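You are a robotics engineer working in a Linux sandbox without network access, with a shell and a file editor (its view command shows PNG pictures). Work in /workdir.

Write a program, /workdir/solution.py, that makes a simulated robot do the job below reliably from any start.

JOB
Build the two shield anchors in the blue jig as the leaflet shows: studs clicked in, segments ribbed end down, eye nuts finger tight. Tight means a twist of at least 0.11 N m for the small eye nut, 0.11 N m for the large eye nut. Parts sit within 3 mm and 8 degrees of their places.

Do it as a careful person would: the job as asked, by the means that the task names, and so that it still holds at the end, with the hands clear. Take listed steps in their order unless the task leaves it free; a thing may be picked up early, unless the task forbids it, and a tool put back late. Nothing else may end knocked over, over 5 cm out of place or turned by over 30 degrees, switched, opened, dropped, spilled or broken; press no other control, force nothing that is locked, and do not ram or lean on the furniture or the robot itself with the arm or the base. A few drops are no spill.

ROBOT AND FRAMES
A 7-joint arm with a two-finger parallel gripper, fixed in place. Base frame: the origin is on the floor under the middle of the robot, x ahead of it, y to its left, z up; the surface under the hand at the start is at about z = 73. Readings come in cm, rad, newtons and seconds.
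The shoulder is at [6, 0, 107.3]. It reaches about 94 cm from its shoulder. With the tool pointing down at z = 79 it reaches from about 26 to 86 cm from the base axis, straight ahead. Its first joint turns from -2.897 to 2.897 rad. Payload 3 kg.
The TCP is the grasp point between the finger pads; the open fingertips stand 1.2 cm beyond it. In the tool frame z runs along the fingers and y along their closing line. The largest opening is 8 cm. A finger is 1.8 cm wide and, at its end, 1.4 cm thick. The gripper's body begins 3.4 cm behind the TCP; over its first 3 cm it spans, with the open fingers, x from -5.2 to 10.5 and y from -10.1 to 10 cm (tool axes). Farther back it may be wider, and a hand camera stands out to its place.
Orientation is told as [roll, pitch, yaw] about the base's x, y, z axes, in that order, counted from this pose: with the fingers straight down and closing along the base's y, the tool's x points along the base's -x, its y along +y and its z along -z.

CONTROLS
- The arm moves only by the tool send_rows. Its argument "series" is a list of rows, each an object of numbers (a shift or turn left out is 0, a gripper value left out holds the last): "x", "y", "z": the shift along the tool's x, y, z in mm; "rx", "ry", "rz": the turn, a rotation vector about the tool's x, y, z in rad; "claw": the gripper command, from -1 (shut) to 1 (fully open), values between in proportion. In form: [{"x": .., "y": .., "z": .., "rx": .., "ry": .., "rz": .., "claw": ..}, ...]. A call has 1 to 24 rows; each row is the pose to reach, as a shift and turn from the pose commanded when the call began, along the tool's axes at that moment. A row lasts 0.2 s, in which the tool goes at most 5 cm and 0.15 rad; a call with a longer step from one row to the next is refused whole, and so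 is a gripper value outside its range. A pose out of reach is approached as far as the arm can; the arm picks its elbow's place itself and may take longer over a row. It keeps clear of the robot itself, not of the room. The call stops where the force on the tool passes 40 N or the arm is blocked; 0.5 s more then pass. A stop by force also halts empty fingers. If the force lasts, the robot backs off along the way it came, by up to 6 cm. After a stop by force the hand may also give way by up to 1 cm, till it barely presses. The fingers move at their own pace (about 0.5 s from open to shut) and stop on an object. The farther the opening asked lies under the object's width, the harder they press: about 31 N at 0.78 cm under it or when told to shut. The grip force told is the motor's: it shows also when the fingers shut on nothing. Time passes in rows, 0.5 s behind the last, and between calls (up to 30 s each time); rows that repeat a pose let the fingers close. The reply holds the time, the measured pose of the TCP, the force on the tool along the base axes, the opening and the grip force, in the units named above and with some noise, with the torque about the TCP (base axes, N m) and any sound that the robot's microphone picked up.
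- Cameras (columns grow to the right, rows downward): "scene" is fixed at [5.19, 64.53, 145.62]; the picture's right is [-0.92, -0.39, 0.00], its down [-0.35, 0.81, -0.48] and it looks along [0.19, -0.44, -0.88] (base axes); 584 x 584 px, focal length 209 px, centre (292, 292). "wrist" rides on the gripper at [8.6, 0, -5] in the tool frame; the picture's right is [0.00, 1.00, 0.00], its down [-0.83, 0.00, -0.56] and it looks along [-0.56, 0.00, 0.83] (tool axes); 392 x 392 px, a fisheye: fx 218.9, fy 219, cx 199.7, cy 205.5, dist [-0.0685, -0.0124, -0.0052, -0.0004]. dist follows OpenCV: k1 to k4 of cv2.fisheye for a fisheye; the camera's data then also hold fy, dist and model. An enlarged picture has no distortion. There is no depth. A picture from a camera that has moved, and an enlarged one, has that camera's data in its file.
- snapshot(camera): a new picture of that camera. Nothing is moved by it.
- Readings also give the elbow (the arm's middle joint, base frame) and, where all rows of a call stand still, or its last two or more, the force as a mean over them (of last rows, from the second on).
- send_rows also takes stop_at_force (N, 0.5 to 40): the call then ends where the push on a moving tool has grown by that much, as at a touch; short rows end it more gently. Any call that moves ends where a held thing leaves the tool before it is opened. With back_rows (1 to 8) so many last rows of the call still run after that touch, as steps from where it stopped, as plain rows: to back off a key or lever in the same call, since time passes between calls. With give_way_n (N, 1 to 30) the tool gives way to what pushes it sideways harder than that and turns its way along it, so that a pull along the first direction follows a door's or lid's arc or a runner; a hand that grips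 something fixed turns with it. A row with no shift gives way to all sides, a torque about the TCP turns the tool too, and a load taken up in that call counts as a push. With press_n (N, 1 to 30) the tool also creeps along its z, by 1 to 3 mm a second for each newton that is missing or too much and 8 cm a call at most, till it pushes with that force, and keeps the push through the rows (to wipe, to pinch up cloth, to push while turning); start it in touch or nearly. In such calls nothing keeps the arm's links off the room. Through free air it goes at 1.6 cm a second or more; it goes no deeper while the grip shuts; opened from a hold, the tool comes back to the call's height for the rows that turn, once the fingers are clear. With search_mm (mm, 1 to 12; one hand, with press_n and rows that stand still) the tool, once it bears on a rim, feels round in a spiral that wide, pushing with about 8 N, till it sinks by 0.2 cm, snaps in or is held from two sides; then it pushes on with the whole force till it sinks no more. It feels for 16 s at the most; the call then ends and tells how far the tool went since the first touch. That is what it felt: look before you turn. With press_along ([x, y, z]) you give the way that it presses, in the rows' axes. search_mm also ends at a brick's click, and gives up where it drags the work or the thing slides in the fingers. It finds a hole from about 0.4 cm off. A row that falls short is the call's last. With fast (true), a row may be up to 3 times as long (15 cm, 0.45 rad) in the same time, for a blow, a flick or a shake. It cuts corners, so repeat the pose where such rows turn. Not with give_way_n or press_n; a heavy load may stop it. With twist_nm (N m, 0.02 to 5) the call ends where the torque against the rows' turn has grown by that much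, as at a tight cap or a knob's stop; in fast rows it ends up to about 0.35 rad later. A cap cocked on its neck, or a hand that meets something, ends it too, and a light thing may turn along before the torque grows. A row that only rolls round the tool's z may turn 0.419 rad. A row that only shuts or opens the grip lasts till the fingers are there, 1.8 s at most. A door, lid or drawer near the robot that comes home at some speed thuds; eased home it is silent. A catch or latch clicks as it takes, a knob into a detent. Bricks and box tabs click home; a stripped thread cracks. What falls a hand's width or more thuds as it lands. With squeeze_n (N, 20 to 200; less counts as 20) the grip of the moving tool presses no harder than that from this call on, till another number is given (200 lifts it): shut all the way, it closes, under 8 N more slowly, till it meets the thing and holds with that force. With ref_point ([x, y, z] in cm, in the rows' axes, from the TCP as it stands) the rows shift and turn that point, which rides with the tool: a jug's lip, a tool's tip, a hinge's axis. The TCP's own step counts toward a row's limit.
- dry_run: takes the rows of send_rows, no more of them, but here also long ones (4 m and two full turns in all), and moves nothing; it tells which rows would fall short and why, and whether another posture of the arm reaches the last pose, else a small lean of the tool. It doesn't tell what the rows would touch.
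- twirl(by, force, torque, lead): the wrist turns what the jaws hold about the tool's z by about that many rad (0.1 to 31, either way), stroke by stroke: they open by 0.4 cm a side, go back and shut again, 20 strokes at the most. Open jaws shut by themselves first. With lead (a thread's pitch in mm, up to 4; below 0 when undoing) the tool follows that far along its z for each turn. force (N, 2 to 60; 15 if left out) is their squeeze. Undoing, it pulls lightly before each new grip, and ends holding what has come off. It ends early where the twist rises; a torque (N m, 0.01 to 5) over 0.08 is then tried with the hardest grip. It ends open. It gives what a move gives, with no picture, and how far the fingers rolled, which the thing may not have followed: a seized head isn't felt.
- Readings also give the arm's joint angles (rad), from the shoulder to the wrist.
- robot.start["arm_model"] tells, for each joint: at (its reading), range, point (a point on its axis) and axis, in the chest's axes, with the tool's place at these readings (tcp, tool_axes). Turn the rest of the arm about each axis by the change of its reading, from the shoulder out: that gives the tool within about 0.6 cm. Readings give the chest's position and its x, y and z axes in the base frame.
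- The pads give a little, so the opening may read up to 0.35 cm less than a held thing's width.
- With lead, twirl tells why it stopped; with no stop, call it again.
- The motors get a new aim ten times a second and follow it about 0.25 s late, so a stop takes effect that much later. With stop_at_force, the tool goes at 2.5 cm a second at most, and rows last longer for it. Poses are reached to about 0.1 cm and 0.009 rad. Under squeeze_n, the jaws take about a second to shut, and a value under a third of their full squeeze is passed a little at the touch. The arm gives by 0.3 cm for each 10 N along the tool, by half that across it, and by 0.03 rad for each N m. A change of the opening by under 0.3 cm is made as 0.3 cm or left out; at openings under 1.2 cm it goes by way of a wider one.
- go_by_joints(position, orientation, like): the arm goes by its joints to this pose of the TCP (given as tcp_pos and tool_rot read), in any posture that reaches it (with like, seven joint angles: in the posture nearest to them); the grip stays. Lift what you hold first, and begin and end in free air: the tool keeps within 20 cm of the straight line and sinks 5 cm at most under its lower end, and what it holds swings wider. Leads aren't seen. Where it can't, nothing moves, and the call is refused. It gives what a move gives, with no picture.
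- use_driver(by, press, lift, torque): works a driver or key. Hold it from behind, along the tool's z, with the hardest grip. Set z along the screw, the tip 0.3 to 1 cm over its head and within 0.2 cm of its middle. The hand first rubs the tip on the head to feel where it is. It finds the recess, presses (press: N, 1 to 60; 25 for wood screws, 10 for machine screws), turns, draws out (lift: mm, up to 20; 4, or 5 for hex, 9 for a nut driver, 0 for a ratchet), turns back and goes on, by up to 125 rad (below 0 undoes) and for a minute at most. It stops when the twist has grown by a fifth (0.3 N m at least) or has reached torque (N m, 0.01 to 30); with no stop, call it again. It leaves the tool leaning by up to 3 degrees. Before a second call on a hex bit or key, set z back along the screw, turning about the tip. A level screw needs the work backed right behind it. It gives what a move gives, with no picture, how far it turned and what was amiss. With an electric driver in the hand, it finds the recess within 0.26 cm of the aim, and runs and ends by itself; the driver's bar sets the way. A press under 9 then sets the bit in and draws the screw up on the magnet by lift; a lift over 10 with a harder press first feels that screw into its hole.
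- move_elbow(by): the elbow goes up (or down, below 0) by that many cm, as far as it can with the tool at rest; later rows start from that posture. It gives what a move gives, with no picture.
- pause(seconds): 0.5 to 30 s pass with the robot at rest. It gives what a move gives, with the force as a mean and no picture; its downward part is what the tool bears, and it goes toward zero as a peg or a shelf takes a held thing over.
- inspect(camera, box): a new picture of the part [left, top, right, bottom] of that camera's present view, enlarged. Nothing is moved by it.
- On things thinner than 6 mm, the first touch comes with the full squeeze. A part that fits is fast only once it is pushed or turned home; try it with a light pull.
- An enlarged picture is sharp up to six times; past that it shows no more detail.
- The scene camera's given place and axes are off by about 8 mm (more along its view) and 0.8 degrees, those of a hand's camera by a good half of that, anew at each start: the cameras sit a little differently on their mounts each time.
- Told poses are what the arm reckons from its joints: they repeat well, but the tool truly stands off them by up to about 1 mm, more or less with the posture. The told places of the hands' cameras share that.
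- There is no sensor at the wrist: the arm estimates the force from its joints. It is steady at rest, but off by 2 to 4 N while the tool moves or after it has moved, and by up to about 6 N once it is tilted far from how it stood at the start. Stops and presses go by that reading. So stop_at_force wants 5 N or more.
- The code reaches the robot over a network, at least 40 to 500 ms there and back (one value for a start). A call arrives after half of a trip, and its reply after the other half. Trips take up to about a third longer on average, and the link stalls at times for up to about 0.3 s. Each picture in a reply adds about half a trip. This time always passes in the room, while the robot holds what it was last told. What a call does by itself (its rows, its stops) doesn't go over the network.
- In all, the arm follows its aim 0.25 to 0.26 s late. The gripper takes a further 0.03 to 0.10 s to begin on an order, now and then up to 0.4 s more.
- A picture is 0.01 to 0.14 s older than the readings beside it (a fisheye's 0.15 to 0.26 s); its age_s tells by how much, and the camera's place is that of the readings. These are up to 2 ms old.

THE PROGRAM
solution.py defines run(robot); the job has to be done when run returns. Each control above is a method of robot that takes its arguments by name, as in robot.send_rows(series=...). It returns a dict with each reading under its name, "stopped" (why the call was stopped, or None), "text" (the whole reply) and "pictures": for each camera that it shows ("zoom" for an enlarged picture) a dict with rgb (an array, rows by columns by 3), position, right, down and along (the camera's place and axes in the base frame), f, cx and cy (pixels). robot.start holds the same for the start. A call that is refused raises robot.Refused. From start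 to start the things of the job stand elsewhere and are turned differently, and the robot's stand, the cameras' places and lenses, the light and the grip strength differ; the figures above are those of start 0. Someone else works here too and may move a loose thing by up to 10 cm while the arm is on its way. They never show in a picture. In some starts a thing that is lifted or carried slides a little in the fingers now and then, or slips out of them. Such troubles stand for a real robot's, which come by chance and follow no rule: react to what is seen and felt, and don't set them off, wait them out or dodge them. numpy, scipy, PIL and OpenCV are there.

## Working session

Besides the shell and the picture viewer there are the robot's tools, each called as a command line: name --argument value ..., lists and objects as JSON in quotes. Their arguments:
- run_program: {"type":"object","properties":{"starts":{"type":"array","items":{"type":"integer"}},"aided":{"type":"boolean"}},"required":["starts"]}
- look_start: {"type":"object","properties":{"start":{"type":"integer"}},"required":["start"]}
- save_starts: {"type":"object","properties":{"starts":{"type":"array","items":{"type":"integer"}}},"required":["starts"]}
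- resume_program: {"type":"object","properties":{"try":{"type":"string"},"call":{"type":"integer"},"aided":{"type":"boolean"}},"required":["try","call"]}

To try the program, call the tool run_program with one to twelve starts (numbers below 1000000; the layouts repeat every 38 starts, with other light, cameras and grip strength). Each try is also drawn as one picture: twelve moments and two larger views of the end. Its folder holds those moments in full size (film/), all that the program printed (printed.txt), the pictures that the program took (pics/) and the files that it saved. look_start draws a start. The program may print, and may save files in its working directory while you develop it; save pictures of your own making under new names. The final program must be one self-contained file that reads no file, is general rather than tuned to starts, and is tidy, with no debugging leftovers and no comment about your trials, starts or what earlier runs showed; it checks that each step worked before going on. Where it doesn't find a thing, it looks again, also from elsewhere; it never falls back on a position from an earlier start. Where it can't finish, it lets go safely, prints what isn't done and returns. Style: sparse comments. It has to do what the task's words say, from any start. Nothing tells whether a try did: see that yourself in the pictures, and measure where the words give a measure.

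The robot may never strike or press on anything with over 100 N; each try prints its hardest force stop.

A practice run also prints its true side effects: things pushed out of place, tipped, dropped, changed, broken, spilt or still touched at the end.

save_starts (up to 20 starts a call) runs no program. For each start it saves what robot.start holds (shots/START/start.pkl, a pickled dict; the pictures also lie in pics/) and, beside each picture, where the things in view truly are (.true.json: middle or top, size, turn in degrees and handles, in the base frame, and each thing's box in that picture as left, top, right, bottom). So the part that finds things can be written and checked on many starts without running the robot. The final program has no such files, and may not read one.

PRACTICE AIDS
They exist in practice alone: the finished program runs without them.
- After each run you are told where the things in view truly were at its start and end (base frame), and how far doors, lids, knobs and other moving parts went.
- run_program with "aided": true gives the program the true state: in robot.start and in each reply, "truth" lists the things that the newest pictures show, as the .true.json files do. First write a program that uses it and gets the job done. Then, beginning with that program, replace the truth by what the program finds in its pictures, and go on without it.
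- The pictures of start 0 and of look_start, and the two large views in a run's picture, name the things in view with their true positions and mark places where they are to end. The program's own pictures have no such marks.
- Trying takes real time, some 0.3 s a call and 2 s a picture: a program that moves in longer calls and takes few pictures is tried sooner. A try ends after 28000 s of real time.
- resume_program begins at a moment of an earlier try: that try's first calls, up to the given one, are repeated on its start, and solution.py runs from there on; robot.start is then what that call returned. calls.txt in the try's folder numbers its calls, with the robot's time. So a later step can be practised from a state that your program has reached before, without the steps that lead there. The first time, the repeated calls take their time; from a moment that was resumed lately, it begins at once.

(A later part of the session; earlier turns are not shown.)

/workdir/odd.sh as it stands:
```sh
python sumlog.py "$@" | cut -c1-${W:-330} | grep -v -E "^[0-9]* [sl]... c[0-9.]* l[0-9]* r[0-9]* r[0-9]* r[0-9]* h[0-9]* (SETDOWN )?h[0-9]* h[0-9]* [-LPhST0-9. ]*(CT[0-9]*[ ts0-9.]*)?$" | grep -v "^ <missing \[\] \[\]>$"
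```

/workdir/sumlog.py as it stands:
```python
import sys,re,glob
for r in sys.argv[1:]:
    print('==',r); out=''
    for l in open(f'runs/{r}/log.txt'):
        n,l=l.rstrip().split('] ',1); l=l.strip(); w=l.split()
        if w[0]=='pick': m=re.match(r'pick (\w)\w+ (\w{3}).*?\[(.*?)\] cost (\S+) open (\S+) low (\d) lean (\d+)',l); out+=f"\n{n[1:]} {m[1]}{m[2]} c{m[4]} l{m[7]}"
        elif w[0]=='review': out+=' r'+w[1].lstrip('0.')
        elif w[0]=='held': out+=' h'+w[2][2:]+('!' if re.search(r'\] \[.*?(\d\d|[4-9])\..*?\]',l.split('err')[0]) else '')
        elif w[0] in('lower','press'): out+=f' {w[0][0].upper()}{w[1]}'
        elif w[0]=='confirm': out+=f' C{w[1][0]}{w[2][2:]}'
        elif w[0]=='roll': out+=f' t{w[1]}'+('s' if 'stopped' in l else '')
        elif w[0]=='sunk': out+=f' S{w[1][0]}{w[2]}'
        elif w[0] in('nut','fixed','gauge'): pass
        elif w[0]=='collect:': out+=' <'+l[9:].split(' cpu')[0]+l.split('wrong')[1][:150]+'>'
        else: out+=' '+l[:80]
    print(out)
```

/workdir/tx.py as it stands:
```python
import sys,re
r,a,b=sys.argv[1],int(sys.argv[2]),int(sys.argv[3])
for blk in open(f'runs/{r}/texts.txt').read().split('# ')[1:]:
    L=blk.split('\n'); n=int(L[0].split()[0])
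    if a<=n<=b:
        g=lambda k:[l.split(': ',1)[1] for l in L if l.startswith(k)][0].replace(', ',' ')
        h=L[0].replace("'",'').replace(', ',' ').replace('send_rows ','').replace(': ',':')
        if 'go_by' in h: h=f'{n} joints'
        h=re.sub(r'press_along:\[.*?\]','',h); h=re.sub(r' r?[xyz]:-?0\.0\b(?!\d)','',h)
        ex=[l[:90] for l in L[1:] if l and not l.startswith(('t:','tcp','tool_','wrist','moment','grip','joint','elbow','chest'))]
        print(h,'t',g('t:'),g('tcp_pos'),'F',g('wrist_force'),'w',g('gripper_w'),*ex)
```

run_program --starts '[114,115,118,122,138,144,150,121,136,116,117,119]' --aided false

```text
start 114: the program ran to its end; ended at 1449 s after 838 calls; force stops 0; side effects: none; picture: runs/041_start114/film.png
truly, at the start (base frame, cm): small shield segment middle [-1.1, 51.7, 77.6], turned -2.0 degrees; small shield segment middle [3.9, 51.5, 77.6], turned -2.0 degrees; small shield segment middle [8.9, 51.3, 77.6], turned -2.0 degrees; small spring band middle [0.1, 75.1, 73.5], turned -161.0 degrees; small shield ferrule middle [44.0, 30.5, 73.6], turned 108.0 degrees; small shield washer middle [14.1, 43.0, 74.8], turned -2.0 degrees; large shield segment middle [36.1, 37.6, 77.3], turned 93.0 degrees; large shield segment middle [39.2, 56.2, 77.3], turned -148.0 degrees; large shield segment middle [73.7, 38.4, 78.2], turned 94.0 degrees; large spring band middle [68.6, 43.5, 74.4], turned -138.0 degrees; large shield ferrule middle [51.0, 38.1, 73.6], turned 33.0 degrees; large shield washer middle [76.8, 44.1, 74.8], turned -16.0 degrees; small cone stud middle [14.9, 51.0, 79.3], turned -2.0 degrees; small eye nut middle [29.7, 39.6, 74.2], turned 97.0 degrees; large cone stud middle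 [79.6, 51.6, 80.1], turned -16.0 degrees; large eye nut middle [71.2, 29.9, 74.7], turned -17.0 degrees
truly, at the end (base frame, cm): small shield segment middle [30.0, 50.0, 79.7], turned -1.0 degrees; small shield segment middle [30.9, 48.5, 79.7], turned -121.0 degrees; small spring band middle [30.0, 48.9, 80.2], turned 115.0 degrees; small shield washer middle [30.0, 49.0, 83.7], turned -31.0 degrees; large shield segment middle [43.0, 50.2, 80.3], turned 0.0 degrees; large shield segment middle [42.0, 48.4, 80.3], turned 120.0 degrees; large shield segment middle [44.1, 48.4, 80.3], turned -120.0 degrees; large spring band middle [43.0, 49.0, 80.2], turned -107.0 degrees; large shield ferrule middle [43.0, 49.1, 84.2], turned 62.0 degrees; large shield washer middle [43.0, 49.0, 84.9], turned 29.0 degrees; small cone stud middle [30.0, 49.0, 79.8], turned -15.0 degrees; small eye nut middle [30.0, 49.0, 86.9], turned -109.0 degrees; large cone stud middle [43.0, 49.0, 80.6], turned 106.0 degrees; large eye nut middle [43.0, 49.0, 88.8], turned 56.0 degrees; shield anchor leaflet middle [44.0, 79.9, 86.3], turned 7.0 degrees
Both anchors are built and tight.
real 1132 cpu 73 MB 301

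start 115: the program ran to its end; ended at 1382 s after 776 calls; force stops 0; side effects: none; picture: runs/041_start115/film.png
truly, at the start (base frame, cm): small shield segment middle [33.7, 67.1, 77.6], turned -42.0 degrees; small shield segment middle [37.4, 63.8, 77.6], turned -42.0 degrees; small shield segment middle [41.1, 60.4, 77.6], turned -42.0 degrees; small spring band middle [21.5, 42.5, 73.5], turned 40.0 degrees; small shield ferrule middle [36.8, 43.8, 74.5], turned 50.0 degrees; small shield washer middle [39.8, 50.7, 74.8], turned -42.0 degrees; large shield segment middle [62.4, 37.2, 77.3], turned -64.0 degrees; large shield segment middle [66.8, 12.7, 78.2], turned -23.0 degrees; large shield segment middle [72.2, 13.4, 78.2], turned -29.0 degrees; large spring band middle [46.3, 14.7, 73.5], turned -170.0 degrees; large shield ferrule middle [48.3, 22.7, 73.6], turned 40.0 degrees; large shield washer middle [73.1, 3.6, 74.8], turned -29.0 degrees; small cone stud middle [45.5, 56.4, 79.3], turned -42.0 degrees; small eye nut middle [42.9, 29.1, 74.2], turned 138.0 degrees; large cone stud middle [77.4, 10.4, 80.1], turned -29.0 degrees; large eye nut middle [66.5, -6.5, 75.0], turned 29.0 degrees
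truly, at the end (base frame, cm): small shield segment middle [44.3, 38.5, 79.7], turned 75.0 degrees; small spring band middle [45.2, 38.1, 80.2], turned -59.0 degrees; small shield washer middle [45.3, 38.2, 83.7], turned -30.0 degrees; large shield segment middle [54.8, 27.8, 80.3], turned -166.0 degrees; large shield segment middle [53.3, 29.3, 80.3], turned 75.0 degrees; large spring band middle [54.4, 28.9, 80.2], turned 177.0 degrees; large shield ferrule middle [54.5, 29.0, 84.2], turned -5.0 degrees; large shield washer middle [54.5, 29.0, 84.9], turned -1.0 degrees; small eye nut middle [45.2, 38.2, 86.9], turned -101.0 degrees; large cone stud middle [54.4, 29.0, 80.6], turned -15.0 degrees; large eye nut middle [54.4, 29.0, 88.8], turned 40.0 degrees; shield anchor leaflet middle [65.6, 61.3, 86.3], turned -43.0 degrees
Both anchors are built and tight.
real 1024 cpu 65 MB 301

start 118: the program ran to its end; ended at 1103 s after 810 calls; force stops 0; side effects: none; picture: runs/041_start118/film.png
truly, at the start (base frame, cm): small shield segment middle [23.2, 65.0, 77.6], turned -43.0 degrees; small shield segment middle [26.8, 61.5, 77.6], turned -43.0 degrees; small shield segment middle [30.4, 58.1, 77.6], turned -43.0 degrees; small spring band middle [35.8, 67.7, 73.5], turned -144.0 degrees; small shield washer middle [28.9, 48.4, 74.8], turned -43.0 degrees; large shield segment middle [40.4, 37.3, 77.3], turned 152.0 degrees; large shield segment middle [54.0, 7.5, 77.3], turned -144.0 degrees; large shield segment middle [86.1, 24.6, 77.3], turned -27.0 degrees; large spring band middle [63.0, 41.1, 73.5], turned -167.0 degrees; large shield ferrule middle [43.8, 24.8, 73.6], turned 164.0 degrees; large shield washer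 middle [71.8, 13.1, 74.8], turned -45.0 degrees; small cone stud middle [34.7, 53.9, 79.3], turned -43.0 degrees; small eye nut middle [25.2, 37.3, 74.7], turned -23.0 degrees; large cone stud middle [77.8, 18.4, 80.1], turned -45.0 degrees; large eye nut middle [59.8, 17.4, 75.4], turned 62.0 degrees; small shield parts board middle [23.8, 53.2, 74.3], turned -43.0 degrees
truly, at the end (base frame, cm): small spring band middle [45.3, 45.3, 80.2], turned -164.0 degrees; small shield washer middle [45.3, 45.2, 83.7], turned -60.0 degrees; large shield segment middle [54.8, 34.9, 80.3], turned -166.0 degrees; large shield segment middle [53.3, 36.4, 80.3], turned 76.0 degrees; large spring band middle [54.4, 36.0, 80.2], turned 150.0 degrees; large shield ferrule middle [54.5, 36.1, 84.2], turned 149.0 degrees; large shield washer middle [54.5, 36.1, 84.9], turned -31.0 degrees; small cone stud middle [45.2, 45.3, 79.8], turned -58.0 degrees; small eye nut middle [45.2, 45.3, 86.9], turned -168.0 degrees; large cone stud middle [54.4, 36.1, 80.6], turned -29.0 degrees; large eye nut middle [54.4, 36.1, 88.8], turned 42.0 degrees; shield anchor leaflet middle [72.1, 57.2, 86.3], turned -53.0 degrees; large shield parts board middle [66.8, 18.0, 74.3], turned -45.0 degrees; small shield parts board middle [23.8, 53.2, 74.3], turned -43.0 degrees
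truly, parts that move: desk fan vanes turns from 0 (shut) to 180 (open) degrees: 0 at the start, 0 to 0 on the way, 0 at the end
the small segment slipped out
Both anchors are built and tight.
real 954 cpu 68 MB 294

start 122: the program ran to its end; ended at 1359 s after 995 calls; force stops 0; side effects: none; picture: runs/041_start122/film.png
truly, at the start (base frame, cm): small shield segment middle [7.2, 76.5, 77.6], turned -47.0 degrees; small shield segment middle [10.6, 72.9, 77.6], turned -47.0 degrees; small shield segment middle [14.0, 69.3, 77.6], turned -47.0 degrees; small spring band middle [31.9, 65.6, 73.5], turned -86.0 degrees; small shield ferrule middle [45.2, 59.3, 73.6], turned 154.0 degrees; small shield washer middle [11.9, 59.7, 74.8], turned -47.0 degrees; large shield segment middle [25.5, 69.0, 77.3], turned 2.0 degrees; large shield segment middle [43.8, 29.7, 78.2], turned -13.0 degrees; large shield segment middle [55.6, 13.4, 73.6], turned 67.0 degrees; large spring band middle [57.8, 44.8, 73.5], turned 64.0 degrees; large shield ferrule middle [24.1, 42.0, 73.6], turned 102.0 degrees; large shield washer middle [46.9, 21.8, 74.8], turned -63.0 degrees; small cone stud middle [18.0, 64.8, 79.3], turned -47.0 degrees; small eye nut middle [16.7, 44.6, 74.2], turned 60.0 degrees; large cone stud middle [54.3, 24.9, 80.1], turned -63.0 degrees; large eye nut middle [77.6, 36.1, 74.5], turned 132.0 degrees
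truly, at the end (base frame, cm): small spring band middle [27.5, 55.9, 80.2], turned -72.0 degrees; small shield washer middle [27.6, 55.9, 83.7], turned -30.0 degrees; large shield segment middle [37.6, 47.5, 80.3], turned -45.0 degrees; large shield segment middle [35.6, 47.0, 80.3], turned 75.0 degrees; large shield segment middle [37.1, 45.5, 80.3], turned -165.0 degrees; large spring band middle [36.7, 46.6, 80.2], turned 177.0 degrees; large shield ferrule middle [36.8, 46.7, 84.2], turned 146.0 degrees; large shield washer middle [36.8, 46.7, 84.9], turned -45.0 degrees; small cone stud middle [27.6, 55.9, 79.8], turned -45.0 degrees; small eye nut middle [27.6, 55.9, 86.9], turned -156.0 degrees; large cone stud middle [36.8, 46.7, 80.6], turned -30.0 degrees; large eye nut middle [36.8, 46.7, 88.8], turned 67.0 degrees; small shield parts board middle [7.1, 64.8, 74.3], turned -47.0 degrees; shield anchor leaflet middle [51.6, 75.7, 86.3], turned -51.0 degrees; large shield parts board middle [43.8, 28.0, 74.3], turned -63.0 degrees
the large segment slipped out
the large segment slipped out
Both anchors are built and tight.
real 1111 cpu 105 MB 318

start 138: the program ran to its end; ended at 2183 s after 1427 calls; force stops 1, the hardest at 40 N; side effects: none; picture: runs/041_start138/film.png
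truly, at the start (base frame, cm): small shield segment middle [34.6, 59.1, 77.6], turned -45.0 degrees; small shield segment middle [38.1, 55.6, 77.6], turned -45.0 degrees; small shield segment middle [41.6, 52.0, 77.6], turned -45.0 degrees; small spring band middle [26.6, 29.7, 73.5], turned 6.0 degrees; small shield ferrule middle [30.9, 49.4, 74.5], turned -73.0 degrees; small shield washer middle [39.7, 42.4, 74.8], turned -45.0 degrees; large shield segment middle [70.7, 24.0, 77.3], turned -67.0 degrees; large shield segment middle [77.9, 30.2, 77.3], turned -82.0 degrees; large shield segment middle [75.1, 3.9, 78.2], turned -55.0 degrees; large spring band middle [63.1, 32.0, 73.5], turned 164.0 degrees; large shield ferrule middle [56.3, 16.1, 73.6], turned 3.0 degrees; large shield washer middle [74.4, -3.9, 74.8], turned -50.0 degrees; small cone stud middle [45.8, 47.7, 79.3], turned -45.0 degrees; small eye nut middle [34.7, 34.9, 75.1], turned 45.0 degrees; large cone stud middle [80.8, 0.9, 80.1], turned -50.0 degrees; large eye nut middle [93.5, 10.4, 74.5], turned 136.0 degrees
truly, at the end (base frame, cm): small shield segment middle [49.1, 33.7, 79.7], turned -165.0 degrees; small spring band middle [48.8, 34.6, 80.2], turned 73.0 degrees; small shield washer middle [48.7, 34.7, 83.8], turned -51.0 degrees; large shield segment middle [56.8, 25.8, 80.3], turned 76.0 degrees; large shield segment middle [58.3, 24.3, 80.3], turned -165.0 degrees; large spring band middle [57.9, 25.4, 80.2], turned 28.0 degrees; large shield washer middle [58.0, 25.5, 85.0], turned -8.0 degrees; small eye nut middle [48.8, 34.7, 86.9], turned -108.0 degrees; large cone stud middle [58.0, 25.5, 80.6], turned -15.0 degrees; large eye nut middle [98.4, 18.7, 74.5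], turned 88.0 degrees; shield anchor leaflet middle [65.8, 54.7, 86.3], turned -39.0 degrees
the large eye nut slipped out
the large eye nut can't be gripped where it lies
the large eye nut can't be gripped where it lies
the large eye nut can't be gripped where it lies
the large eye nut can't be gripped where it lies
the large eye nut can't be gripped where it lies
Stopped: a large eye nut wasn't found.
Not done: large eye nut not fitted; large eye nut not tight
real 2296 cpu 992 MB 427

start 144: the program ran to its end; ended at 1216 s after 918 calls; force stops 0; side effects: none; picture: runs/041_start144/film.png
truly, at the start (base frame, cm): small shield segment middle [26.9, 55.2, 77.6], turned -45.0 degrees; small shield segment middle [30.5, 51.7, 77.6], turned -45.0 degrees; small shield segment middle [34.0, 48.2, 77.6], turned -45.0 degrees; small spring band middle [19.1, 33.7, 73.5], turned -139.0 degrees; small shield ferrule middle [31.7, 16.6, 73.6], turned -108.0 degrees; small shield washer middle [32.2, 38.5, 74.8], turned -45.0 degrees; large shield segment middle [48.3, 16.1, 77.3], turned -119.0 degrees; large shield segment middle [74.3, 18.8, 77.3], turned -52.0 degrees; large shield segment middle [81.7, -5.5, 77.3], turned -125.0 degrees; large spring band middle [70.4, -6.2, 74.4], turned 151.0 degrees; large shield ferrule middle [53.3, -4.2, 73.6], turned 11.0 degrees; large shield washer middle [71.6, 1.4, 74.8], turned -40.0 degrees; small cone stud middle [38.2, 43.8, 79.3], turned -45.0 degrees; small eye nut middle [43.7, 50.1, 74.2], turned -124.0 degrees; large cone stud middle [77.1, 7.2, 80.1], turned -40.0 degrees; large eye nut middle [92.2, 3.9, 74.5], turned -113.0 degrees
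truly, at the end (base frame, cm): small shield segment middle [45.5, 30.2, 79.7], turned -165.0 degrees; small spring band middle [45.3, 31.1, 80.2], turned -109.0 degrees; small shield ferrule middle [45.3, 31.2, 83.0], turned -62.0 degrees; small shield washer middle [32.2, 38.6, 74.8], turned -45.0 degrees; large shield segment middle [54.8, 20.8, 80.3], turned -166.0 degrees; large shield segment middle [53.3, 22.3, 80.3], turned 76.0 degrees; large spring band middle [54.4, 21.9, 80.2], turned -179.0 degrees; large shield ferrule middle [67.2, 10.0, 74.5], turned -161.0 degrees; large shield washer middle [71.5, 1.5, 74.8], turned -40.0 degrees; small cone stud middle [45.2, 31.1, 79.8], turned -59.0 degrees; small eye nut middle [43.7, 50.1, 74.2], turned -124.0 degrees; large cone stud middle [54.4, 21.9, 80.6], turned -18.0 degrees; large eye nut middle [92.2, 3.9, 74.5], turned -113.0 degrees; large shield parts board middle [66.2, 6.0, 74.3], turned -40.0 degrees; shield anchor leaflet middle [73.7, 43.4, 86.3], turned -45.0 degrees
the large stud slipped out
the large segment slipped out
the large ferrule slipped out
the large ferrule has moved
the large ferrule has moved
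the large ferrule has moved
the large ferrule has moved
the large ferrule has moved
the large ferrule can't be gripped where it lies
Stopped: the large ferrule couldn't be fitted.
Not done: large washer not fitted; small washer not fitted; small eye nut not fitted; large eye nut not fitted; large ferrule not fitted; small eye nut not tight; large eye nut not tight
real 926 cpu 95 MB 302

start 150: the program ran to its end; ended at 1271 s after 778 calls; force stops 1, the hardest at 40 N; side effects: none; picture: runs/041_start150/film.png
truly, at the start (base frame, cm): small shield segment middle [21.5, 72.8, 77.6], turned -47.0 degrees; small shield segment middle [24.9, 69.1, 77.6], turned -47.0 degrees; small shield segment middle [28.3, 65.5, 77.6], turned -47.0 degrees; small spring band middle [8.7, 58.1, 74.3], turned 118.0 degrees; small shield ferrule middle [26.0, 37.3, 73.6], turned -156.0 degrees; small shield washer middle [26.1, 55.9, 74.8], turned -47.0 degrees; large shield segment middle [43.5, 58.6, 77.3], turned -9.0 degrees; large shield segment middle [64.3, 31.8, 78.2], turned -38.0 degrees; large shield segment middle [68.2, 28.8, 78.2], turned -38.0 degrees; large spring band middle [73.7, 39.7, 73.5], turned -117.0 degrees; large shield ferrule middle [76.9, 8.1, 73.6], turned 133.0 degrees; large shield washer middle [67.6, 19.0, 74.8], turned -38.0 degrees; small cone stud middle [32.3, 61.0, 79.3], turned -47.0 degrees; small eye nut middle [37.2, 39.6, 74.2], turned -166.0 degrees; large cone stud middle [72.9, 25.0, 80.1], turned -38.0 degrees; large eye nut middle [64.0, 9.7, 75.3], turned -1.0 degrees
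truly, at the end (base frame, cm): small shield segment middle [40.7, 49.1, 79.7], turned 76.0 degrees; small spring band middle [41.7, 48.8, 80.2], turned -17.0 degrees; large shield segment middle [49.7, 39.9, 80.3], turned 75.0 degrees; large shield segment middle [51.2, 38.4, 80.3], turned -165.0 degrees; large spring band middle [50.9, 39.6, 80.2], turned -103.0 degrees; large shield ferrule middle [50.9, 39.7, 84.2], turned -167.0 degrees; large shield washer middle [50.8, 39.6, 84.9], turned -15.0 degrees; small eye nut middle [41.7, 48.8, 86.9], turned -82.0 degrees; large cone stud middle [50.9, 39.6, 80.6], turned -14.0 degrees; large eye nut middle [50.9, 39.6, 88.8], turned 53.0 degrees; shield anchor leaflet middle [61.5, 69.4, 86.3], turned -48.0 degrees; large shield parts board middle [62.1, 23.3, 74.3], turned -38.0 degrees
Both anchors are built and tight.
real 1003 cpu 69 MB 286

start 121: the program ran to its end; ended at 1090 s after 817 calls; force stops 0; side effects: none; picture: runs/041_start121/film.png
truly, at the start (base frame, cm): small shield segment middle [27.5, 65.9, 77.6], turned -41.0 degrees; small shield segment middle [31.3, 62.7, 77.6], turned -41.0 degrees; small shield segment middle [35.1, 59.4, 77.6], turned -41.0 degrees; small spring band middle [25.9, 29.9, 73.5], turned 104.0 degrees; small shield ferrule middle [39.4, 34.2, 73.6], turned 54.0 degrees; small shield washer middle [34.0, 49.7, 74.8], turned -41.0 degrees; large shield segment middle [61.3, 43.1, 77.3], turned -170.0 degrees; large shield segment middle [64.9, 5.3, 78.2], turned 9.0 degrees; large shield segment middle [83.8, 2.2, 73.6], turned -21.0 degrees; large spring band middle [77.5, 22.9, 73.5], turned 61.0 degrees; large shield ferrule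 middle [46.8, 21.4, 73.6], turned -6.0 degrees; large shield washer middle [71.8, 6.0, 74.8], turned -45.0 degrees; small cone stud middle [39.6, 55.4, 79.3], turned -41.0 degrees; small eye nut middle [36.8, 26.6, 74.2], turned 86.0 degrees; large cone stud middle [77.8, 11.3, 80.1], turned -45.0 degrees; large eye nut middle [61.8, -6.8, 74.5], turned 11.0 degrees
truly, at the end (base frame, cm): small shield segment middle [45.5, 37.2, 79.7], turned -165.0 degrees; small spring band middle [45.3, 38.2, 80.2], turned 61.0 degrees; small shield washer middle [45.3, 38.2, 83.7], turned -60.0 degrees; large shield segment middle [53.3, 29.3, 80.3], turned 75.0 degrees; large shield segment middle [54.8, 27.8, 80.3], turned -166.0 degrees; large spring band middle [54.5, 29.0, 80.2], turned 46.0 degrees; large shield ferrule middle [54.5, 29.0, 84.2], turned -6.0 degrees; large shield washer middle [54.4, 29.0, 85.0], turned -16.0 degrees; small cone stud middle [45.2, 38.2, 79.8], turned -60.0 degrees; small eye nut middle [45.2, 38.2, 86.9], turned 178.0 degrees; large cone stud middle [54.4, 29.0, 80.6], turned -29.0 degrees; large eye nut middle [54.4, 29.0, 88.8], turned 45.0 degrees; shield anchor leaflet middle [69.9, 54.1, 86.3], turned -47.0 degrees; large shield parts board middle [66.8, 11.0, 74.3], turned -45.0 degrees
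Both anchors are built and tight.
real 925 cpu 77 MB 317

start 136: the program ran to its end; ended at 1238 s after 834 calls; force stops 0; side effects: none; picture: runs/041_start136/film.png
truly, at the start (base frame, cm): small shield segment middle [28.7, 65.0, 77.6], turned -41.0 degrees; small shield segment middle [32.4, 61.7, 77.6], turned -41.0 degrees; small shield segment middle [36.2, 58.4, 77.6], turned -41.0 degrees; small spring band middle [35.0, 30.8, 73.5], turned 70.0 degrees; small shield ferrule middle [47.8, 46.6, 73.6], turned -91.0 degrees; small shield washer middle [35.1, 48.7, 74.8], turned -41.0 degrees; large shield segment middle [57.8, 18.3, 74.2], turned 177.0 degrees; large shield segment middle [70.2, 18.2, 78.2], turned -46.0 degrees; large shield segment middle [73.7, 14.6, 78.2], turned -46.0 degrees; large spring band middle [40.4, 18.5, 73.5], turned 0.0 degrees; large shield ferrule middle [77.6, 32.6, 73.6], turned -147.0 degrees; large shield washer middle [71.7, 5.0, 74.8], turned -46.0 degrees; small cone stud middle [40.7, 54.4, 79.3], turned -41.0 degrees; small eye nut middle [29.8, 38.5, 74.7], turned -43.0 degrees; large cone stud middle [77.8, 10.2, 80.1], turned -46.0 degrees; large eye nut middle [81.6, 3.2, 74.8], turned 63.0 degrees
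truly, at the end (base frame, cm): small spring band middle [45.3, 38.2, 80.2], turned 85.0 degrees; small shield washer middle [45.3, 38.1, 83.7], turned -60.0 degrees; large shield segment middle [54.8, 27.8, 80.3], turned -165.0 degrees; large shield segment middle [53.3, 29.3, 80.3], turned 75.0 degrees; large spring band middle [54.5, 29.0, 80.2], turned -1.0 degrees; large shield ferrule middle [54.5, 29.0, 84.2], turned -149.0 degrees; large shield washer middle [54.5, 29.0, 84.9], turned -15.0 degrees; small cone stud middle [45.3, 38.2, 79.8], turned -60.0 degrees; small eye nut middle [45.3, 38.2, 86.9], turned -159.0 degrees; large cone stud middle [54.4, 29.0, 80.6], turned -29.0 degrees; large eye nut middle [54.4, 29.0, 88.8], turned 57.0 degrees; large shield parts board middle [66.8, 10.1, 74.3], turned -46.0 degrees; shield anchor leaflet middle [62.7, 62.3, 86.3], turned -52.0 degrees; small shield parts board middle [29.8, 53.3, 74.3], turned -41.0 degrees
Both anchors are built and tight.
real 984 cpu 80 MB 319

start 116: the program ran to its end; ended at 1238 s after 822 calls; force stops 0; side effects: none; picture: runs/041_start116/film.png
truly, at the start (base frame, cm): small shield segment middle [35.1, 58.2, 77.6], turned -41.0 degrees; small shield segment middle [38.9, 54.9, 77.6], turned -41.0 degrees; small shield segment middle [42.6, 51.6, 77.6], turned -41.0 degrees; small spring band middle [47.0, 59.3, 73.5], turned 79.0 degrees; small shield ferrule middle [66.2, 42.5, 73.6], turned -167.0 degrees; small shield washer middle [41.4, 41.9, 74.8], turned -41.0 degrees; large shield segment middle [56.5, 20.9, 77.3], turned 83.0 degrees; large shield segment middle [60.3, 3.6, 77.3], turned -136.0 degrees; large shield segment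 middle [90.1, -3.6, 77.3], turned 3.0 degrees; large spring band middle [70.3, 18.7, 74.4], turned 111.0 degrees; large shield ferrule middle [71.4, 36.1, 73.6], turned 132.0 degrees; large shield washer middle [82.3, 6.5, 74.8], turned -57.0 degrees; small cone stud middle [47.1, 47.6, 79.3], turned -41.0 degrees; small eye nut middle [58.2, 50.0, 74.2], turned -69.0 degrees; large cone stud middle [89.3, 10.5, 80.1], turned -57.0 degrees; large eye nut middle [73.9, -8.0, 74.5], turned 150.0 degrees
truly, at the end (base frame, cm): small shield segment middle [54.9, 34.9, 79.7], turned 76.0 degrees; small spring band middle [55.9, 34.7, 80.2], turned 50.0 degrees; small shield washer middle [55.9, 34.7, 83.7], turned -60.0 degrees; large shield segment middle [65.3, 24.3, 80.3], turned -165.0 degrees; large shield segment middle [63.9, 25.8, 80.3], turned 75.0 degrees; large spring band middle [65.1, 25.4, 80.2], turned 121.0 degrees; large shield ferrule middle [65.1, 25.5, 84.2], turned -169.0 degrees; large shield washer middle [65.1, 25.5, 84.9], turned -31.0 degrees; small eye nut middle [55.9, 34.6, 86.9], turned -113.0 degrees; large eye nut middle [65.1, 25.5, 88.8], turned 25.0 degrees; large shield parts board middle [78.5, 12.3, 74.3], turned -57.0 degrees; shield anchor leaflet middle [79.9, 54.6, 86.3], turned -48.0 degrees
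the large band has moved
Both anchors are built and tight.
real 974 cpu 72 MB 313

start 117: the program ran to its end; ended at 1384 s after 875 calls; force stops 0; side effects: none; picture: runs/041_start117/film.png
truly, at the start (base frame, cm): small shield segment middle [33.2, 57.5, 77.6], turned -51.0 degrees; small shield segment middle [36.3, 53.6, 77.6], turned -51.0 degrees; small shield segment middle [39.5, 49.7, 77.6], turned -51.0 degrees; small spring band middle [51.1, 55.5, 73.5], turned -24.0 degrees; small shield ferrule middle [19.0, 49.2, 74.5], turned -49.0 degrees; small shield washer middle [36.6, 40.3, 74.8], turned -51.0 degrees; large shield segment middle [68.6, 40.7, 77.3], turned -76.0 degrees; large shield segment middle [72.5, 15.6, 78.2], turned -36.0 degrees; large shield segment middle [93.4, 10.2, 77.3], turned -51.0 degrees; large spring band middle [89.4, 1.5, 73.5], turned 168.0 degrees; large shield ferrule middle [69.8, 33.0, 73.6], turned -144.0 degrees; large shield washer middle [75.4, 3.8, 74.8], turned -47.0 degrees; small cone stud middle [43.2, 45.0, 79.3], turned -51.0 degrees; small eye nut middle [47.6, 30.6, 74.2], turned 141.0 degrees; large cone stud middle [81.6, 8.9, 80.1], turned -47.0 degrees; large eye nut middle [73.8, -6.6, 74.6], turned -41.0 degrees
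truly, at the end (base frame, cm): small shield segment middle [52.6, 37.2, 79.7], turned -165.0 degrees; small shield segment middle [51.4, 38.5, 79.7], turned 76.0 degrees; small spring band middle [52.3, 38.2, 80.2], turned -22.0 degrees; small shield washer middle [52.4, 38.2, 83.7], turned -60.0 degrees; large shield segment middle [61.8, 27.8, 80.3], turned -166.0 degrees; large shield segment middle [60.3, 29.3, 80.3], turned 75.0 degrees; large spring band middle [61.5, 28.9, 80.2], turned -147.0 degrees; large shield ferrule middle [61.6, 29.1, 84.2], turned -145.0 degrees; large shield washer middle [61.5, 28.9, 84.9], turned -16.0 degrees; small eye nut middle [52.3, 38.2, 86.9], turned -94.0 degrees; large eye nut middle [61.5, 29.0, 88.8], turned 26.0 degrees; shield anchor leaflet middle [78.6, 53.7, 86.3], turned -51.0 degrees; large shield parts board middle [70.7, 9.0, 74.3], turned -47.0 degrees
the large segment slipped out
Both anchors are built and tight.
real 1074 cpu 78 MB 317

start 119: the program ran to its end; ended at 1170 s after 816 calls; force stops 0; side effects: none; picture: runs/041_start119/film.png
truly, at the start (base frame, cm): small shield segment middle [24.1, 60.0, 77.6], turned -40.0 degrees; small shield segment middle [27.9, 56.8, 77.6], turned -40.0 degrees; small shield segment middle [31.7, 53.6, 77.6], turned -40.0 degrees; small spring band middle [12.7, 51.6, 74.3], turned 37.0 degrees; small shield ferrule middle [38.3, 59.9, 73.6], turned 55.0 degrees; small shield washer middle [30.7, 43.8, 74.8], turned -40.0 degrees; large shield segment middle [56.2, 14.8, 78.2], turned -173.0 degrees; large shield segment middle [67.7, 13.8, 78.2], turned -85.0 degrees; large shield segment middle [81.4, 19.2, 77.3],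 turned -135.0 degrees; large spring band middle [63.5, 36.5, 73.5], turned 170.0 degrees; large shield ferrule middle [74.2, 21.9, 73.6], turned -36.0 degrees; large shield washer middle [69.1, 1.9, 74.8], turned -54.0 degrees; small cone stud middle [36.3, 49.6, 79.3], turned -40.0 degrees; small eye nut middle [39.4, 25.2, 74.2], turned -93.0 degrees; large cone stud middle [75.8, 6.2, 80.1], turned -54.0 degrees; large eye nut middle [75.0, -5.8, 74.5], turned -51.0 degrees
truly, at the end (base frame, cm): small spring band middle [45.2, 38.2, 80.2], turned -26.0 degrees; small shield washer middle [45.2, 38.2, 83.7], turned -61.0 degrees; large shield segment middle [54.7, 27.8, 80.3], turned -165.0 degrees; large shield segment middle [53.3, 29.3, 80.3], turned 75.0 degrees; large spring band middle [54.5, 28.9, 80.2], turned 178.0 degrees; large shield ferrule middle [54.4, 29.0, 84.2], turned -21.0 degrees; large shield washer middle [54.5, 29.0, 84.9], turned -31.0 degrees; small eye nut middle [45.3, 38.2, 86.9], turned -96.0 degrees; large eye nut middle [54.4, 29.0, 88.8], turned 24.0 degrees; shield anchor leaflet middle [73.4, 51.0, 86.3], turned -44.0 degrees
the large band slipped out
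Both anchors are built and tight.
real 932 cpu 72 MB 319
```

```bash
cd /workdir; bash odd.sh 041_start144 041_start138 041_start150; ls runs/041_start144/pics | wc -l
```

```text
== 041_start144
608Traceback (most recent call last):
  File "/workdir/sumlog.py", line 5, in <module>
    n,l=l.rstrip().split('] ',1); l=l.strip(); w=l.split()
    ^^^
ValueError: not enough values to unpack (expected 2, got 1)
```

```bash
cd /workdir && sed -i "s/^        n,l=l.rstrip()/        if not l.startswith('['): continue\n        n,l=l.rstrip()/" sumlog.py && bash odd.sh 041_start144 041_start138 041_start150
```

```text
== 041_start144
192 lstu c0.0 l0 r63 r65 r74 RECOVER the large stud slipped out <missing [] [] [('large stud', 0.83, [77.0, 7.2, 80.1], 0)]>
391 lseg c0.1 l0 r43 r43 r73 RECOVER the large segment slipped out <missing [] [] [('large segment', 0.8, [48.3, 16.1, 77.3], 0), ('large segment', 0.84, [85.1, -7.8, 73.7], 93)]>
559 sban c0.4 l15 r64 r71 r64 h70 h72 h70 L1.91 L1.62 P-1.56 h70! ST-2.94 L-0.65 CT69
647 lfer c0.0 l0 r48 r46 r66 h63 RECOVER the large ferrule slipped out <missing [] [] [('large ferrule', 0.79, [52.5, 15.0, 73.6], 180)]>
694 lfer c2.7 l28 rLOST RECOVER the large ferrule has moved <missing [] [] [('large ferrule', 0.84, [57.5, 6.8, 74.5], 180)]>
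730 lfer c2.5 l43 rLOST RECOVER the large ferrule has moved <missing [] [] [('large ferrule', 0.76, [77.3, -7.0, 73.6], 180)]>
814 lfer c3.0 l13 rLOST RECOVER the large ferrule has moved <missing [] [] [('large ferrule', 0.8, [57.5, 7.0, 74.5], 180)]>
853 lfer c2.8 l43 rLOST RECOVER the large ferrule has moved <missing [] [] [('large ferrule', 0.8, [26.8, 42.7, 74.5], 180)]>
890 lfer c3.4 l28 rLOST RECOVER the large ferrule has moved <missing [] [] [('large ferrule', 0.77, [67.2, 10.0, 74.5], 180)]>
902 lfer c1.4 l45 r47 r62 REPLAN RECOVER the large ferrule can't be gripped where it lies <missing [] [] [('large ferrule', 0.81, [67.3, 10.1, 74.5], 180)]> EXC Traceback (most recent call last):
== 041_start138
429 sban c0.2 l0 r70 r71 r66 h62 h64 h64 L1.97 L1.67 P-1.22 h64! ST-2.49 L-0.67 CT70
700 leye c6.0 l44 r55 r56 r72 DRAG [-6.364  6.364  0.   ] L-0.03
717 leye c3.4 l41 r57 REPLAN
721 leye c4.0 l18 r70 r66 r67 RECOVER the large eye nut slipped out <missing [] [] [('large eye nut', 0.84, [98.6, 18.8, 74.5], 106)]> RECOVER the large eye nut can't be gripped where it lies <missing [] [] [('large eye nut', 0.81, [98.6, 18.7, 74.5], 106)]> RECOVER the large eye nut can't be gripped where it lies <missing [] []
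== 041_start150
```

```bash
cd /workdir && awk -F'[][]' '$2>=645' runs/041_start144/log.txt | grep -v "review 0\|held w" | cut -c1-190 | head -70
```

```text
[647]   confirm True 0.73 [-6.47 -0.02  9.5 ] 
[647] pick large ferrule [ 24.2 -19.2   0.6] cost 0.0 open 5.8 low 0 lean 0
[661] RECOVER the large ferrule slipped out
[670] collect: missing [] cpu 65 settles 33 wrong [] [('large ferrule', 0.79, [52.5, 15.0, 73.6], 180)]
[670] pick large ferrule [10.  -6.3  0.6] cost 2.7 open 5.0 low 0 lean 45
[683]   SETDOWN
[691]   lower -0.04 from [ 0.02 -0.01  0.83] to [ 0.01 -0.04] [-2. -2.  0.] stopped in row 6: the force on the tool changed by ['heard: thud']
[694] pick large ferrule [21.5 -9.   2.9] cost 2.7 open 5.8 low 0 lean 28
[697]   review LOST 0.28 
[697] RECOVER the large ferrule has moved
[706] collect: missing [] cpu 69 settles 35 wrong [] [('large ferrule', 0.84, [57.5, 6.8, 74.5], 180)]
[706] pick large ferrule [19.3 -8.6  1.5] cost 1.0 open 5.8 low 0 lean 30
[719]   SETDOWN
[727]   lower -0.13 from [ 0.03 -0.07  0.75] to [0.08 0.03] [-1. -1.  3.]  ['heard: thud']
[730] pick large ferrule [44.5 -6.   2. ] cost 2.5 open 5.8 low 0 lean 43
[734]   review LOST 0.30 
[734] RECOVER the large ferrule has moved
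[743] collect: missing [] cpu 73 settles 37 wrong [] [('large ferrule', 0.76, [77.3, -7.0, 73.6], 180)]
[743] pick large ferrule [43.2 -4.3  0.6] cost 0.0 open 5.8 low 0 lean 0
[756]   SETDOWN
[763]   lower -0.16 from [ 0.03 -0.    0.8 ] to [0.05 0.02] [-1. -0.  5.]  ['heard: thud']
[766] pick large ferrule [ 45.5 -13.    0.6] cost 0.0 open 5.8 low 0 lean 0
[779]   SETDOWN
[788]   lower -0.07 from [ 0.05 -0.06  0.81] to [-0.04  0.  ] [ 1. -0.  1.] stopped in row 6: the force on the tool changed by ['heard: thud']
[791] pick large ferrule [-29.5  18.    0.6] cost 1.8 open 5.8 low 0 lean 45
[804]   SETDOWN
[811]   lower -0.08 from [0.02 0.02 0.79] to [-0.03 -0.03] [-2. -2.  1.] stopped in row 6: the force on the tool changed by ['heard: thud']
[814] pick large ferrule [21.5 -9.   2.9] cost 3.0 open 5.8 low 0 lean 13
[818]   review LOST 0.17 
[818] RECOVER the large ferrule has moved
[827] collect: missing [] cpu 82 settles 39 wrong [] [('large ferrule', 0.8, [57.5, 7.0, 74.5], 180)]
[827] pick large ferrule [19.2 -8.4  1.5] cost 1.0 open 5.8 low 0 lean 30
[841]   SETDOWN
[850]   lower -0.08 from [-0.02  0.03  0.85] to [-0.05  0.03] [2. 2. 1.] stopped in row 6: the force on the tool changed by ['heard: thud']
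[853] pick large ferrule [-29.5  -6.    2.9] cost 2.8 open 5.8 low 0 lean 43
[856]   review LOST 0.24 
[856] RECOVER the large ferrule has moved
[865] collect: missing [] cpu 85 settles 41 wrong [] [('large ferrule', 0.8, [26.8, 42.7, 74.5], 180)]
[865] pick large ferrule [-27.7  -4.8   1.4] cost 1.3 open 5.8 low 0 lean 45
[878]   SETDOWN
[887]   lower 0.02 from [0.06 0.05 0.77] to [-0.01  0.06] [-0. -2.  7.]  ['heard: thud']
[890] pick large ferrule [25.5 -1.   3. ] cost 3.4 open 5.8 low 0 lean 28
[893]   review LOST 0.25 
[893] RECOVER the large ferrule has moved
[902] collect: missing [] cpu 89 settles 43 wrong [] [('large ferrule', 0.77, [67.2, 10.0, 74.5], 180)]
[902] pick large ferrule [24.   0.6  1.5] cost 1.4 open 5.8 low 0 lean 45
[907]   REPLAN
[907] RECOVER the large ferrule can't be gripped where it lies
[917] collect: missing [] cpu 95 settles 44 wrong [] [('large ferrule', 0.81, [67.3, 10.1, 74.5], 180)]
[917] EXC Traceback (most recent call last):
    self.mount(parts[kind])
```

```bash
cd /workdir && awk -F'[][]' '$2>=699 && $2<760' runs/041_start138/log.txt | cut -c1-190 | head -30; python tx.py 041_start138 700 736 | cut -c1-200; for r in 138 150; do n=$(grep -n "passed its limit" runs/041_start$r/texts.txt | head -1 | cut -d: -f1); k=$(head -$n runs/041_start$r/texts.txt | grep '^# ' | tail -1 | cut -d' ' -f2); echo $r $k; done
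```

```text
[699]   nut 0.65 [-6.51 -0.   10.87] 
[700] pick large eye nut [42.4 14.3  1.5] cost 6.0 open 6.4 low 0 lean 44
[704]   review 0.55 0.55 [-0.03  0.05  0.  ] 
[706]   review 0.56 0.56 [ 0.02 -0.02  0.02] 
[710]   review 0.72 0.64 [-0.01  0.02 -0.  ] 
[711]   DRAG [-6.364  6.364  0.   ]
[714]   lower -0.03 from [ 0.  -0.   0.5] to [ 0.12 -0.01] [-2. -1.  3.]  ['heard: snap']
[717] pick large eye nut [33.2 14.4  1.5] cost 3.4 open 3.6 low 0 lean 41
[721]   review 0.57 0.57 [0.36 0.54 0.05] 
[721]   REPLAN
[721] pick large eye nut [33.1 15.   1.6] cost 4.0 open 9.3 low 1 lean 18
[724]   review 0.70 0.71 [ 0.06  0.02 -0.02] 
[726]   review 0.66 0.69 [-0.04 -0.02 -0.  ] 
[730]   review 0.67 0.69 [-0.03 -0.03 -0.  ] 
[733] RECOVER the large eye nut slipped out
[743] collect: missing [] cpu 77 settles 29 wrong [] [('large eye nut', 0.84, [98.6, 18.8, 74.5], 106)]
[743] RECOVER the large eye nut can't be gripped where it lies
[754] collect: missing [] cpu 229 settles 30 wrong [] [('large eye nut', 0.81, [98.6, 18.7, 74.5], 106)]
[754] RECOVER the large eye nut can't be gripped where it lies
700 {rows:3 last:{x:0.16 y:-0.08 z:-80.0}}  t 941.6 [48.78 34.63 96.9] F [-2.3 -0.3 -0.1] w 8.0 stops so far: 1, the hardest at 40 N
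701 joints t 949.1 [72.68 28.61 95.41] F [-1.8 1.3 0.2] w 8.0 stops so far: 1, the hardest at 40 N
702 joints t 951.3 [90.77 7.45 90.91] F [-0.1 -0.7 -1.9] w 8.0 stops so far: 1, the hardest at 40 N
703 {rows:1 last:{x:0.0 claw:1.0}}  t 952.1 [90.77 7.46 90.93] F [-0.2 -0.6 -1.6] w 8.0 mean force: [-0.19, -0.51, -1.66] stops so far: 1, the hardest at 40 N
705 {rows:6 last:{x:-77.514 y:0.019 z:80.158 rx:-0.003 ry:0.001 rz:-0.028}}  t 954.2 [90.75 7.45 79.87] F [0.7 1.3 -1.8] w 8.0 stops so far: 1, the hardest at 40 N
707 {rows:1 last:{x:0.0 claw:0.6}}  t 955.5 [90.76 7.48 79.76] F [0.2 1.8 -2.8] w 6.4 mean force: [0.41, 1.47, -2.38] stops so far: 1, the hardest at 40 N
708 {stop_at_force:10 rows:1 last:{x:-14.192 y:-0.138 z:14.544 rx:0.004 ry:0.009 rz:0.008}}  t 956.9 [90.76 7.49 77.82] F [-0.5 0.6 -2.5] w 6.4 stops so far: 1, the hardest at 40 N
709 {stop_at_force:7 rows:11 last:{x:-14.249 y:-0.447 z:14.588 rx:-0.001 rz:0.003}}  t 959.6 [90.74 7.49 75.8] F [0.7 -0.6 -3.3] w 6.4 stops so far: 1, the hardest at 40 N
711 {squeeze_n:200 rows:1 last:{x:0.0 claw:-1.0}}  t 961.3 [90.74 7.52 75.78] F [1.5 -0.8 -1.6] w 4.32 mean force: [1.25, -1.1, -1.88] stops so far: 1, the hardest at 40 N
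712 {rows:2 last:{x:3.515 y:0.06 z:-3.556}}  t 962.3 [90.76 7.58 76.15] F [2.2 -0.4 -3.7] w 4.32 stops so far: 1, the hardest at 40 N
713 {stop_at_force:10 rows:3 last:{x:2.077 y:-89.975 z:0.525}}  t 966.5 [84.36 13.93 76.27] F [-0.7 -0.1 -2.9] w 4.28 stops so far: 1, the hardest at 40 N
714 {stop_at_force:7 rows:4 last:{x:-5.598 y:-0.091 z:5.715}}  t 967.8 [84.44 13.84 75.74] F [-2.2 -0.9 3.1] w 4.22 stops so far: 1, the hardest at 40 N
715 {rows:1 last:{x:0.0 claw:0.455}}  t 969.2 [84.44 13.85 75.74] F [-1.7 0.1 -0.1] w 5.82 mean force: [-1.65, -0.2, -0.16] stops so far: 1, the hardest at 40 N
716 {rows:4 last:{x:0.0 z:-45.0}}  t 970.6 [82.17 11.62 78.63] F [-0.1 1.2 -3.2] w 5.82 stops so far: 1, the hardest at 40 N
717 {rows:5 last:{x:86.277 y:1.409 z:-88.079}}  t 972.2 [82.09 11.59 90.96] F [-0.4 -0.2 -2.9] w 5.82 stops so far: 1, the hardest at 40 N
718 joints t 977.8 [82.86 18.48 88.93] F [-2.0 -1.4 -2.1] w 5.82 stops so far: 1, the hardest at 40 N
719 joints t 980.8 [85.45 15.4 92.43] F [-3.3 -1.8 -0.4] w 5.82 stops so far: 1, the hardest at 40 N
720 {rows:1 last:{x:0.0 claw:1.0}}  t 981.8 [85.44 15.4 92.4] F [-3.3 -2.1 -0.6] w 8.0 mean force: [-3.51, -2.02, -0.63] stops so far: 1, the hardest at 40 N
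722 joints t 988.0 [87.26 17.3 91.77] F [-3.1 -1.7 -0.1] w 8.0 stops so far: 1, the hardest at 40 N
723 {rows:1 last:{x:0.0 claw:1.0}}  t 988.7 [87.25 17.3 91.75] F [-3.1 -1.7 -0.1] w 8.0 mean force: [-3.07, -1.69, -0.07] stops so far: 1, the hardest at 40 N
725 {rows:6 last:{x:31.243 y:18.307 z:112.98 rx:-0.014 ry:0.001 rz:0.011}}  t 990.8 [87.39 17.28 79.87] F [-1.8 -0.1 -2.0] w 8.0 stops so far: 1, the hardest at 40 N
727 {rows:1 last:{x:0.0 claw:1.0}}  t 991.9 [87.35 17.26 79.83] F [-2.0 -0.3 -2.2] w 8.0 mean force: [-1.99, -0.28, -2.21] stops so far: 1, the hardest at 40 N
728 {stop_at_force:10 rows:1 last:{x:6.932 y:3.391 z:23.007 rx:-0.002 ry:0.003 rz:0.003}}  t 993.4 [87.32 17.26 77.38] F [-1.8 -2.8 -0.2] w 8.0 stops so far: 1, the hardest at 40 N
729 {stop_at_force:7 rows:12 last:{x:6.015 y:3.21 z:21.108 rx:-0.006 ry:0.001 rz:0.003}}  t 996.4 [87.3 17.23 75.2] F [-3.1 -0.5 -0.7] w 8.0 stops so far: 1, the hardest at 40 N
731 {squeeze_n:200 rows:1 last:{x:0.0 claw:-1.0}}  t 998.1 [87.3 17.22 75.21] F [-3.2 -0.7 -0.7] w 7.3 mean force: [-3.11, -0.7, -0.69] stops so far: 1, the hardest at 40 N
732 {rows:4 last:{x:-8.002 y:-4.129 z:-28.617}}  t 999.5 [87.31 17.23 78.21] F [-2.5 0.4 -3.2] w 7.3 stops so far: 1, the hardest at 40 N
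733 {rows:5 last:{x:-36.129 y:-18.643 z:-129.204}}  t 1001.3 [87.35 17.21 91.83] F [-1.2 -1.4 -1.6] w 0.0 heard: thud stops so far: 1, the hardest at 40 N stopped in row 5: the held thing left the too
734 {rows:1 last:{x:0.0 claw:1.0}}  t 1002.5 [87.36 17.21 91.85] F [-2.3 -2.2 -1.1] w 8.0 mean force: [-1.8, -1.86, -1.37] stops so far: 1, the hardest at 40 N
735 joints t 1004.1 [75.06 5.99 107.04] F [-1.0 -0.7 -1.7] w 8.0 stops so far: 1, the hardest at 40 N
138 239
150 213
```

```bash
cd /workdir; grep -h '"ferrule": \[\[' tmp/src_03*/f_find.py runs/02[0-9]*/solution.py runs/03[0-4]*/solution.py | sort | uniq -c; grep -h "ferrule', " runs/*/log.txt | grep -o "('[a-z]* ferrule', [0-9.]*, \[[^]]*\], [0-9]*)" | awk '{print $NF}' | sort -n | uniq -c; python tx.py 041_start138 236 241 | cut -c1-250;  python tx.py 041_start150 210 215 | cut -c1-250; cat src/zres.py
```

```text
     29             "eye nut": [[106 * EX, -106 * EX], [0 * EX]], "ferrule": [[0 * EY], [103 * EY, -103 * EY], [180 * EY]]}
      9 0)
      1 67)
      1 70)
      1 86)
      1 89)
      1 93)
      1 98)
      1 107)
      1 110)
      7 180)
236 {rows:2 last:{x:0.14 y:0.312 z:5.956 rx:-0.001 ry:0.004 rz:0.006}}  t 302.6 [57.88 25.13 88.85] F [-0.9 -0.4 -4.1] w 1.98
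237 {stop_at_force:7 rows:21 last:{x:0.281 y:0.095 z:40.538 rx:-0.002 ry:0.003 rz:-0.003}}  t 307.4 [57.88 25.13 85.26] F [-0.4 -0.5 -4.3] w 1.98 stopped in row 21: the force on the tool changed by as much as was asked; the commanded po
238 {press_n:18  rows:5 last:{x:0.0}}  t 308.9 [58.02 25.19 85.21] F [-3.4 -1.9 15.3] w 1.98 mean force: [-3.09, -1.63, 12.23]
239 {press_n:24  rows:5 last:{x:0.0}}  t 310.0 [57.91 25.21 85.1] F [-4.5 0.1 -1.5] w 1.98 mean force: [-5.25, -2.27, 18.13] heard: snap stops so far: 1, the hardest at 40 N stopped in row 3: the force on the tool passed its limit at 40 N (the readin
240 {rows:1 last:{x:0.0 claw:-0.105}}  t 311.4 [57.92 25.22 85.12] F [-1.3 -0.3 0.7] w 3.58 mean force: [-1.3, -0.18, -0.03] stops so far: 1, the hardest at 40 N
241 {rows:4 last:{x:0.0 z:-45.0}}  t 312.8 [57.96 25.16 89.56] F [-1.5 -2.3 1.2] w 3.58 stops so far: 1, the hardest at 40 N
210 {stop_at_force:7 rows:21 last:{x:-0.452 y:-0.231 z:41.723 ry:-0.002 rz:-0.002}}  t 322.2 [50.93 39.38 85.33] F [0.4 -0.3 -2.4] w 1.96 stopped in row 21: the force on the tool changed by as much as was asked; the commanded po
211 {press_n:18  rows:5 last:{x:0.0}}  t 324.0 [50.95 39.4 85.31] F [-0.8 -1.1 14.0] w 1.96 mean force: [-1.34, -1.44, 12.22]
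212 {press_n:24  rows:5 last:{x:0.0}}  t 325.7 [50.98 39.5 85.27] F [-0.8 -2.1 20.2] w 1.96 mean force: [-0.95, -2.14, 19.54]
213 {press_n:30  rows:5 last:{x:0.0}}  t 326.9 [50.89 39.4 85.15] F [1.8 1.6 -2.1] w 1.96 mean force: [-4.59, -5.7, 24.96] heard: snap stops so far: 1, the hardest at 40 N stopped in row 2: the force on the tool passed its limit at 40 N (the readings
214 {rows:1 last:{x:0.0 claw:-0.11}}  t 328.0 [50.89 39.44 85.09] F [1.0 2.2 0.6] w 3.56 mean force: [1.45, 1.94, 0.07] stops so far: 1, the hardest at 40 N
215 {rows:4 last:{x:0.0 z:-45.0}}  t 329.6 [50.89 39.43 89.6] F [0.6 0.6 -1.7] w 3.56 stops so far: 1, the hardest at 40 N
def restore(robot,name,k=-1):
    import glob
    d=pickle.load(open(sorted(glob.glob(f'/workdir/runs/{name}/survey*.pkl'))[k],'rb'))
    now=robot.start; robot=Dev(robot); robot.start=pickle.load(open(f"/workdir/shots/{int(name.split('start')[1])%38}/start.pkl",'rb'))
    a=Arm(robot); a.read(now); a.aim=a.tool; a.mount=Pose(*d['mount']); a.told_mount=Pose(*d['tm']); a.looks=100
    S=lambda k,z:{'jig':JIG,'leaflet':LEAFLET,'chest':CHEST}.get(k) or (BOARDS[z] if k=='board' else PARTS[z][k])
    un=lambda L:[Body(S(k,z),Pose(p,R),s) for k,z,p,R,s in L]
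    b=Bench(a); b.fixed=un(d['fixed']); b.loose=un(d['loose']); b.built=un(d['built']); b.frame=b.fixed[0].pose
    B=Builder(b); B.scout.boards=b.fixed[1:3]; B.scout.warmth=d.get('warmth',0); DEBUG['T']=[]
    return B,b,a
```

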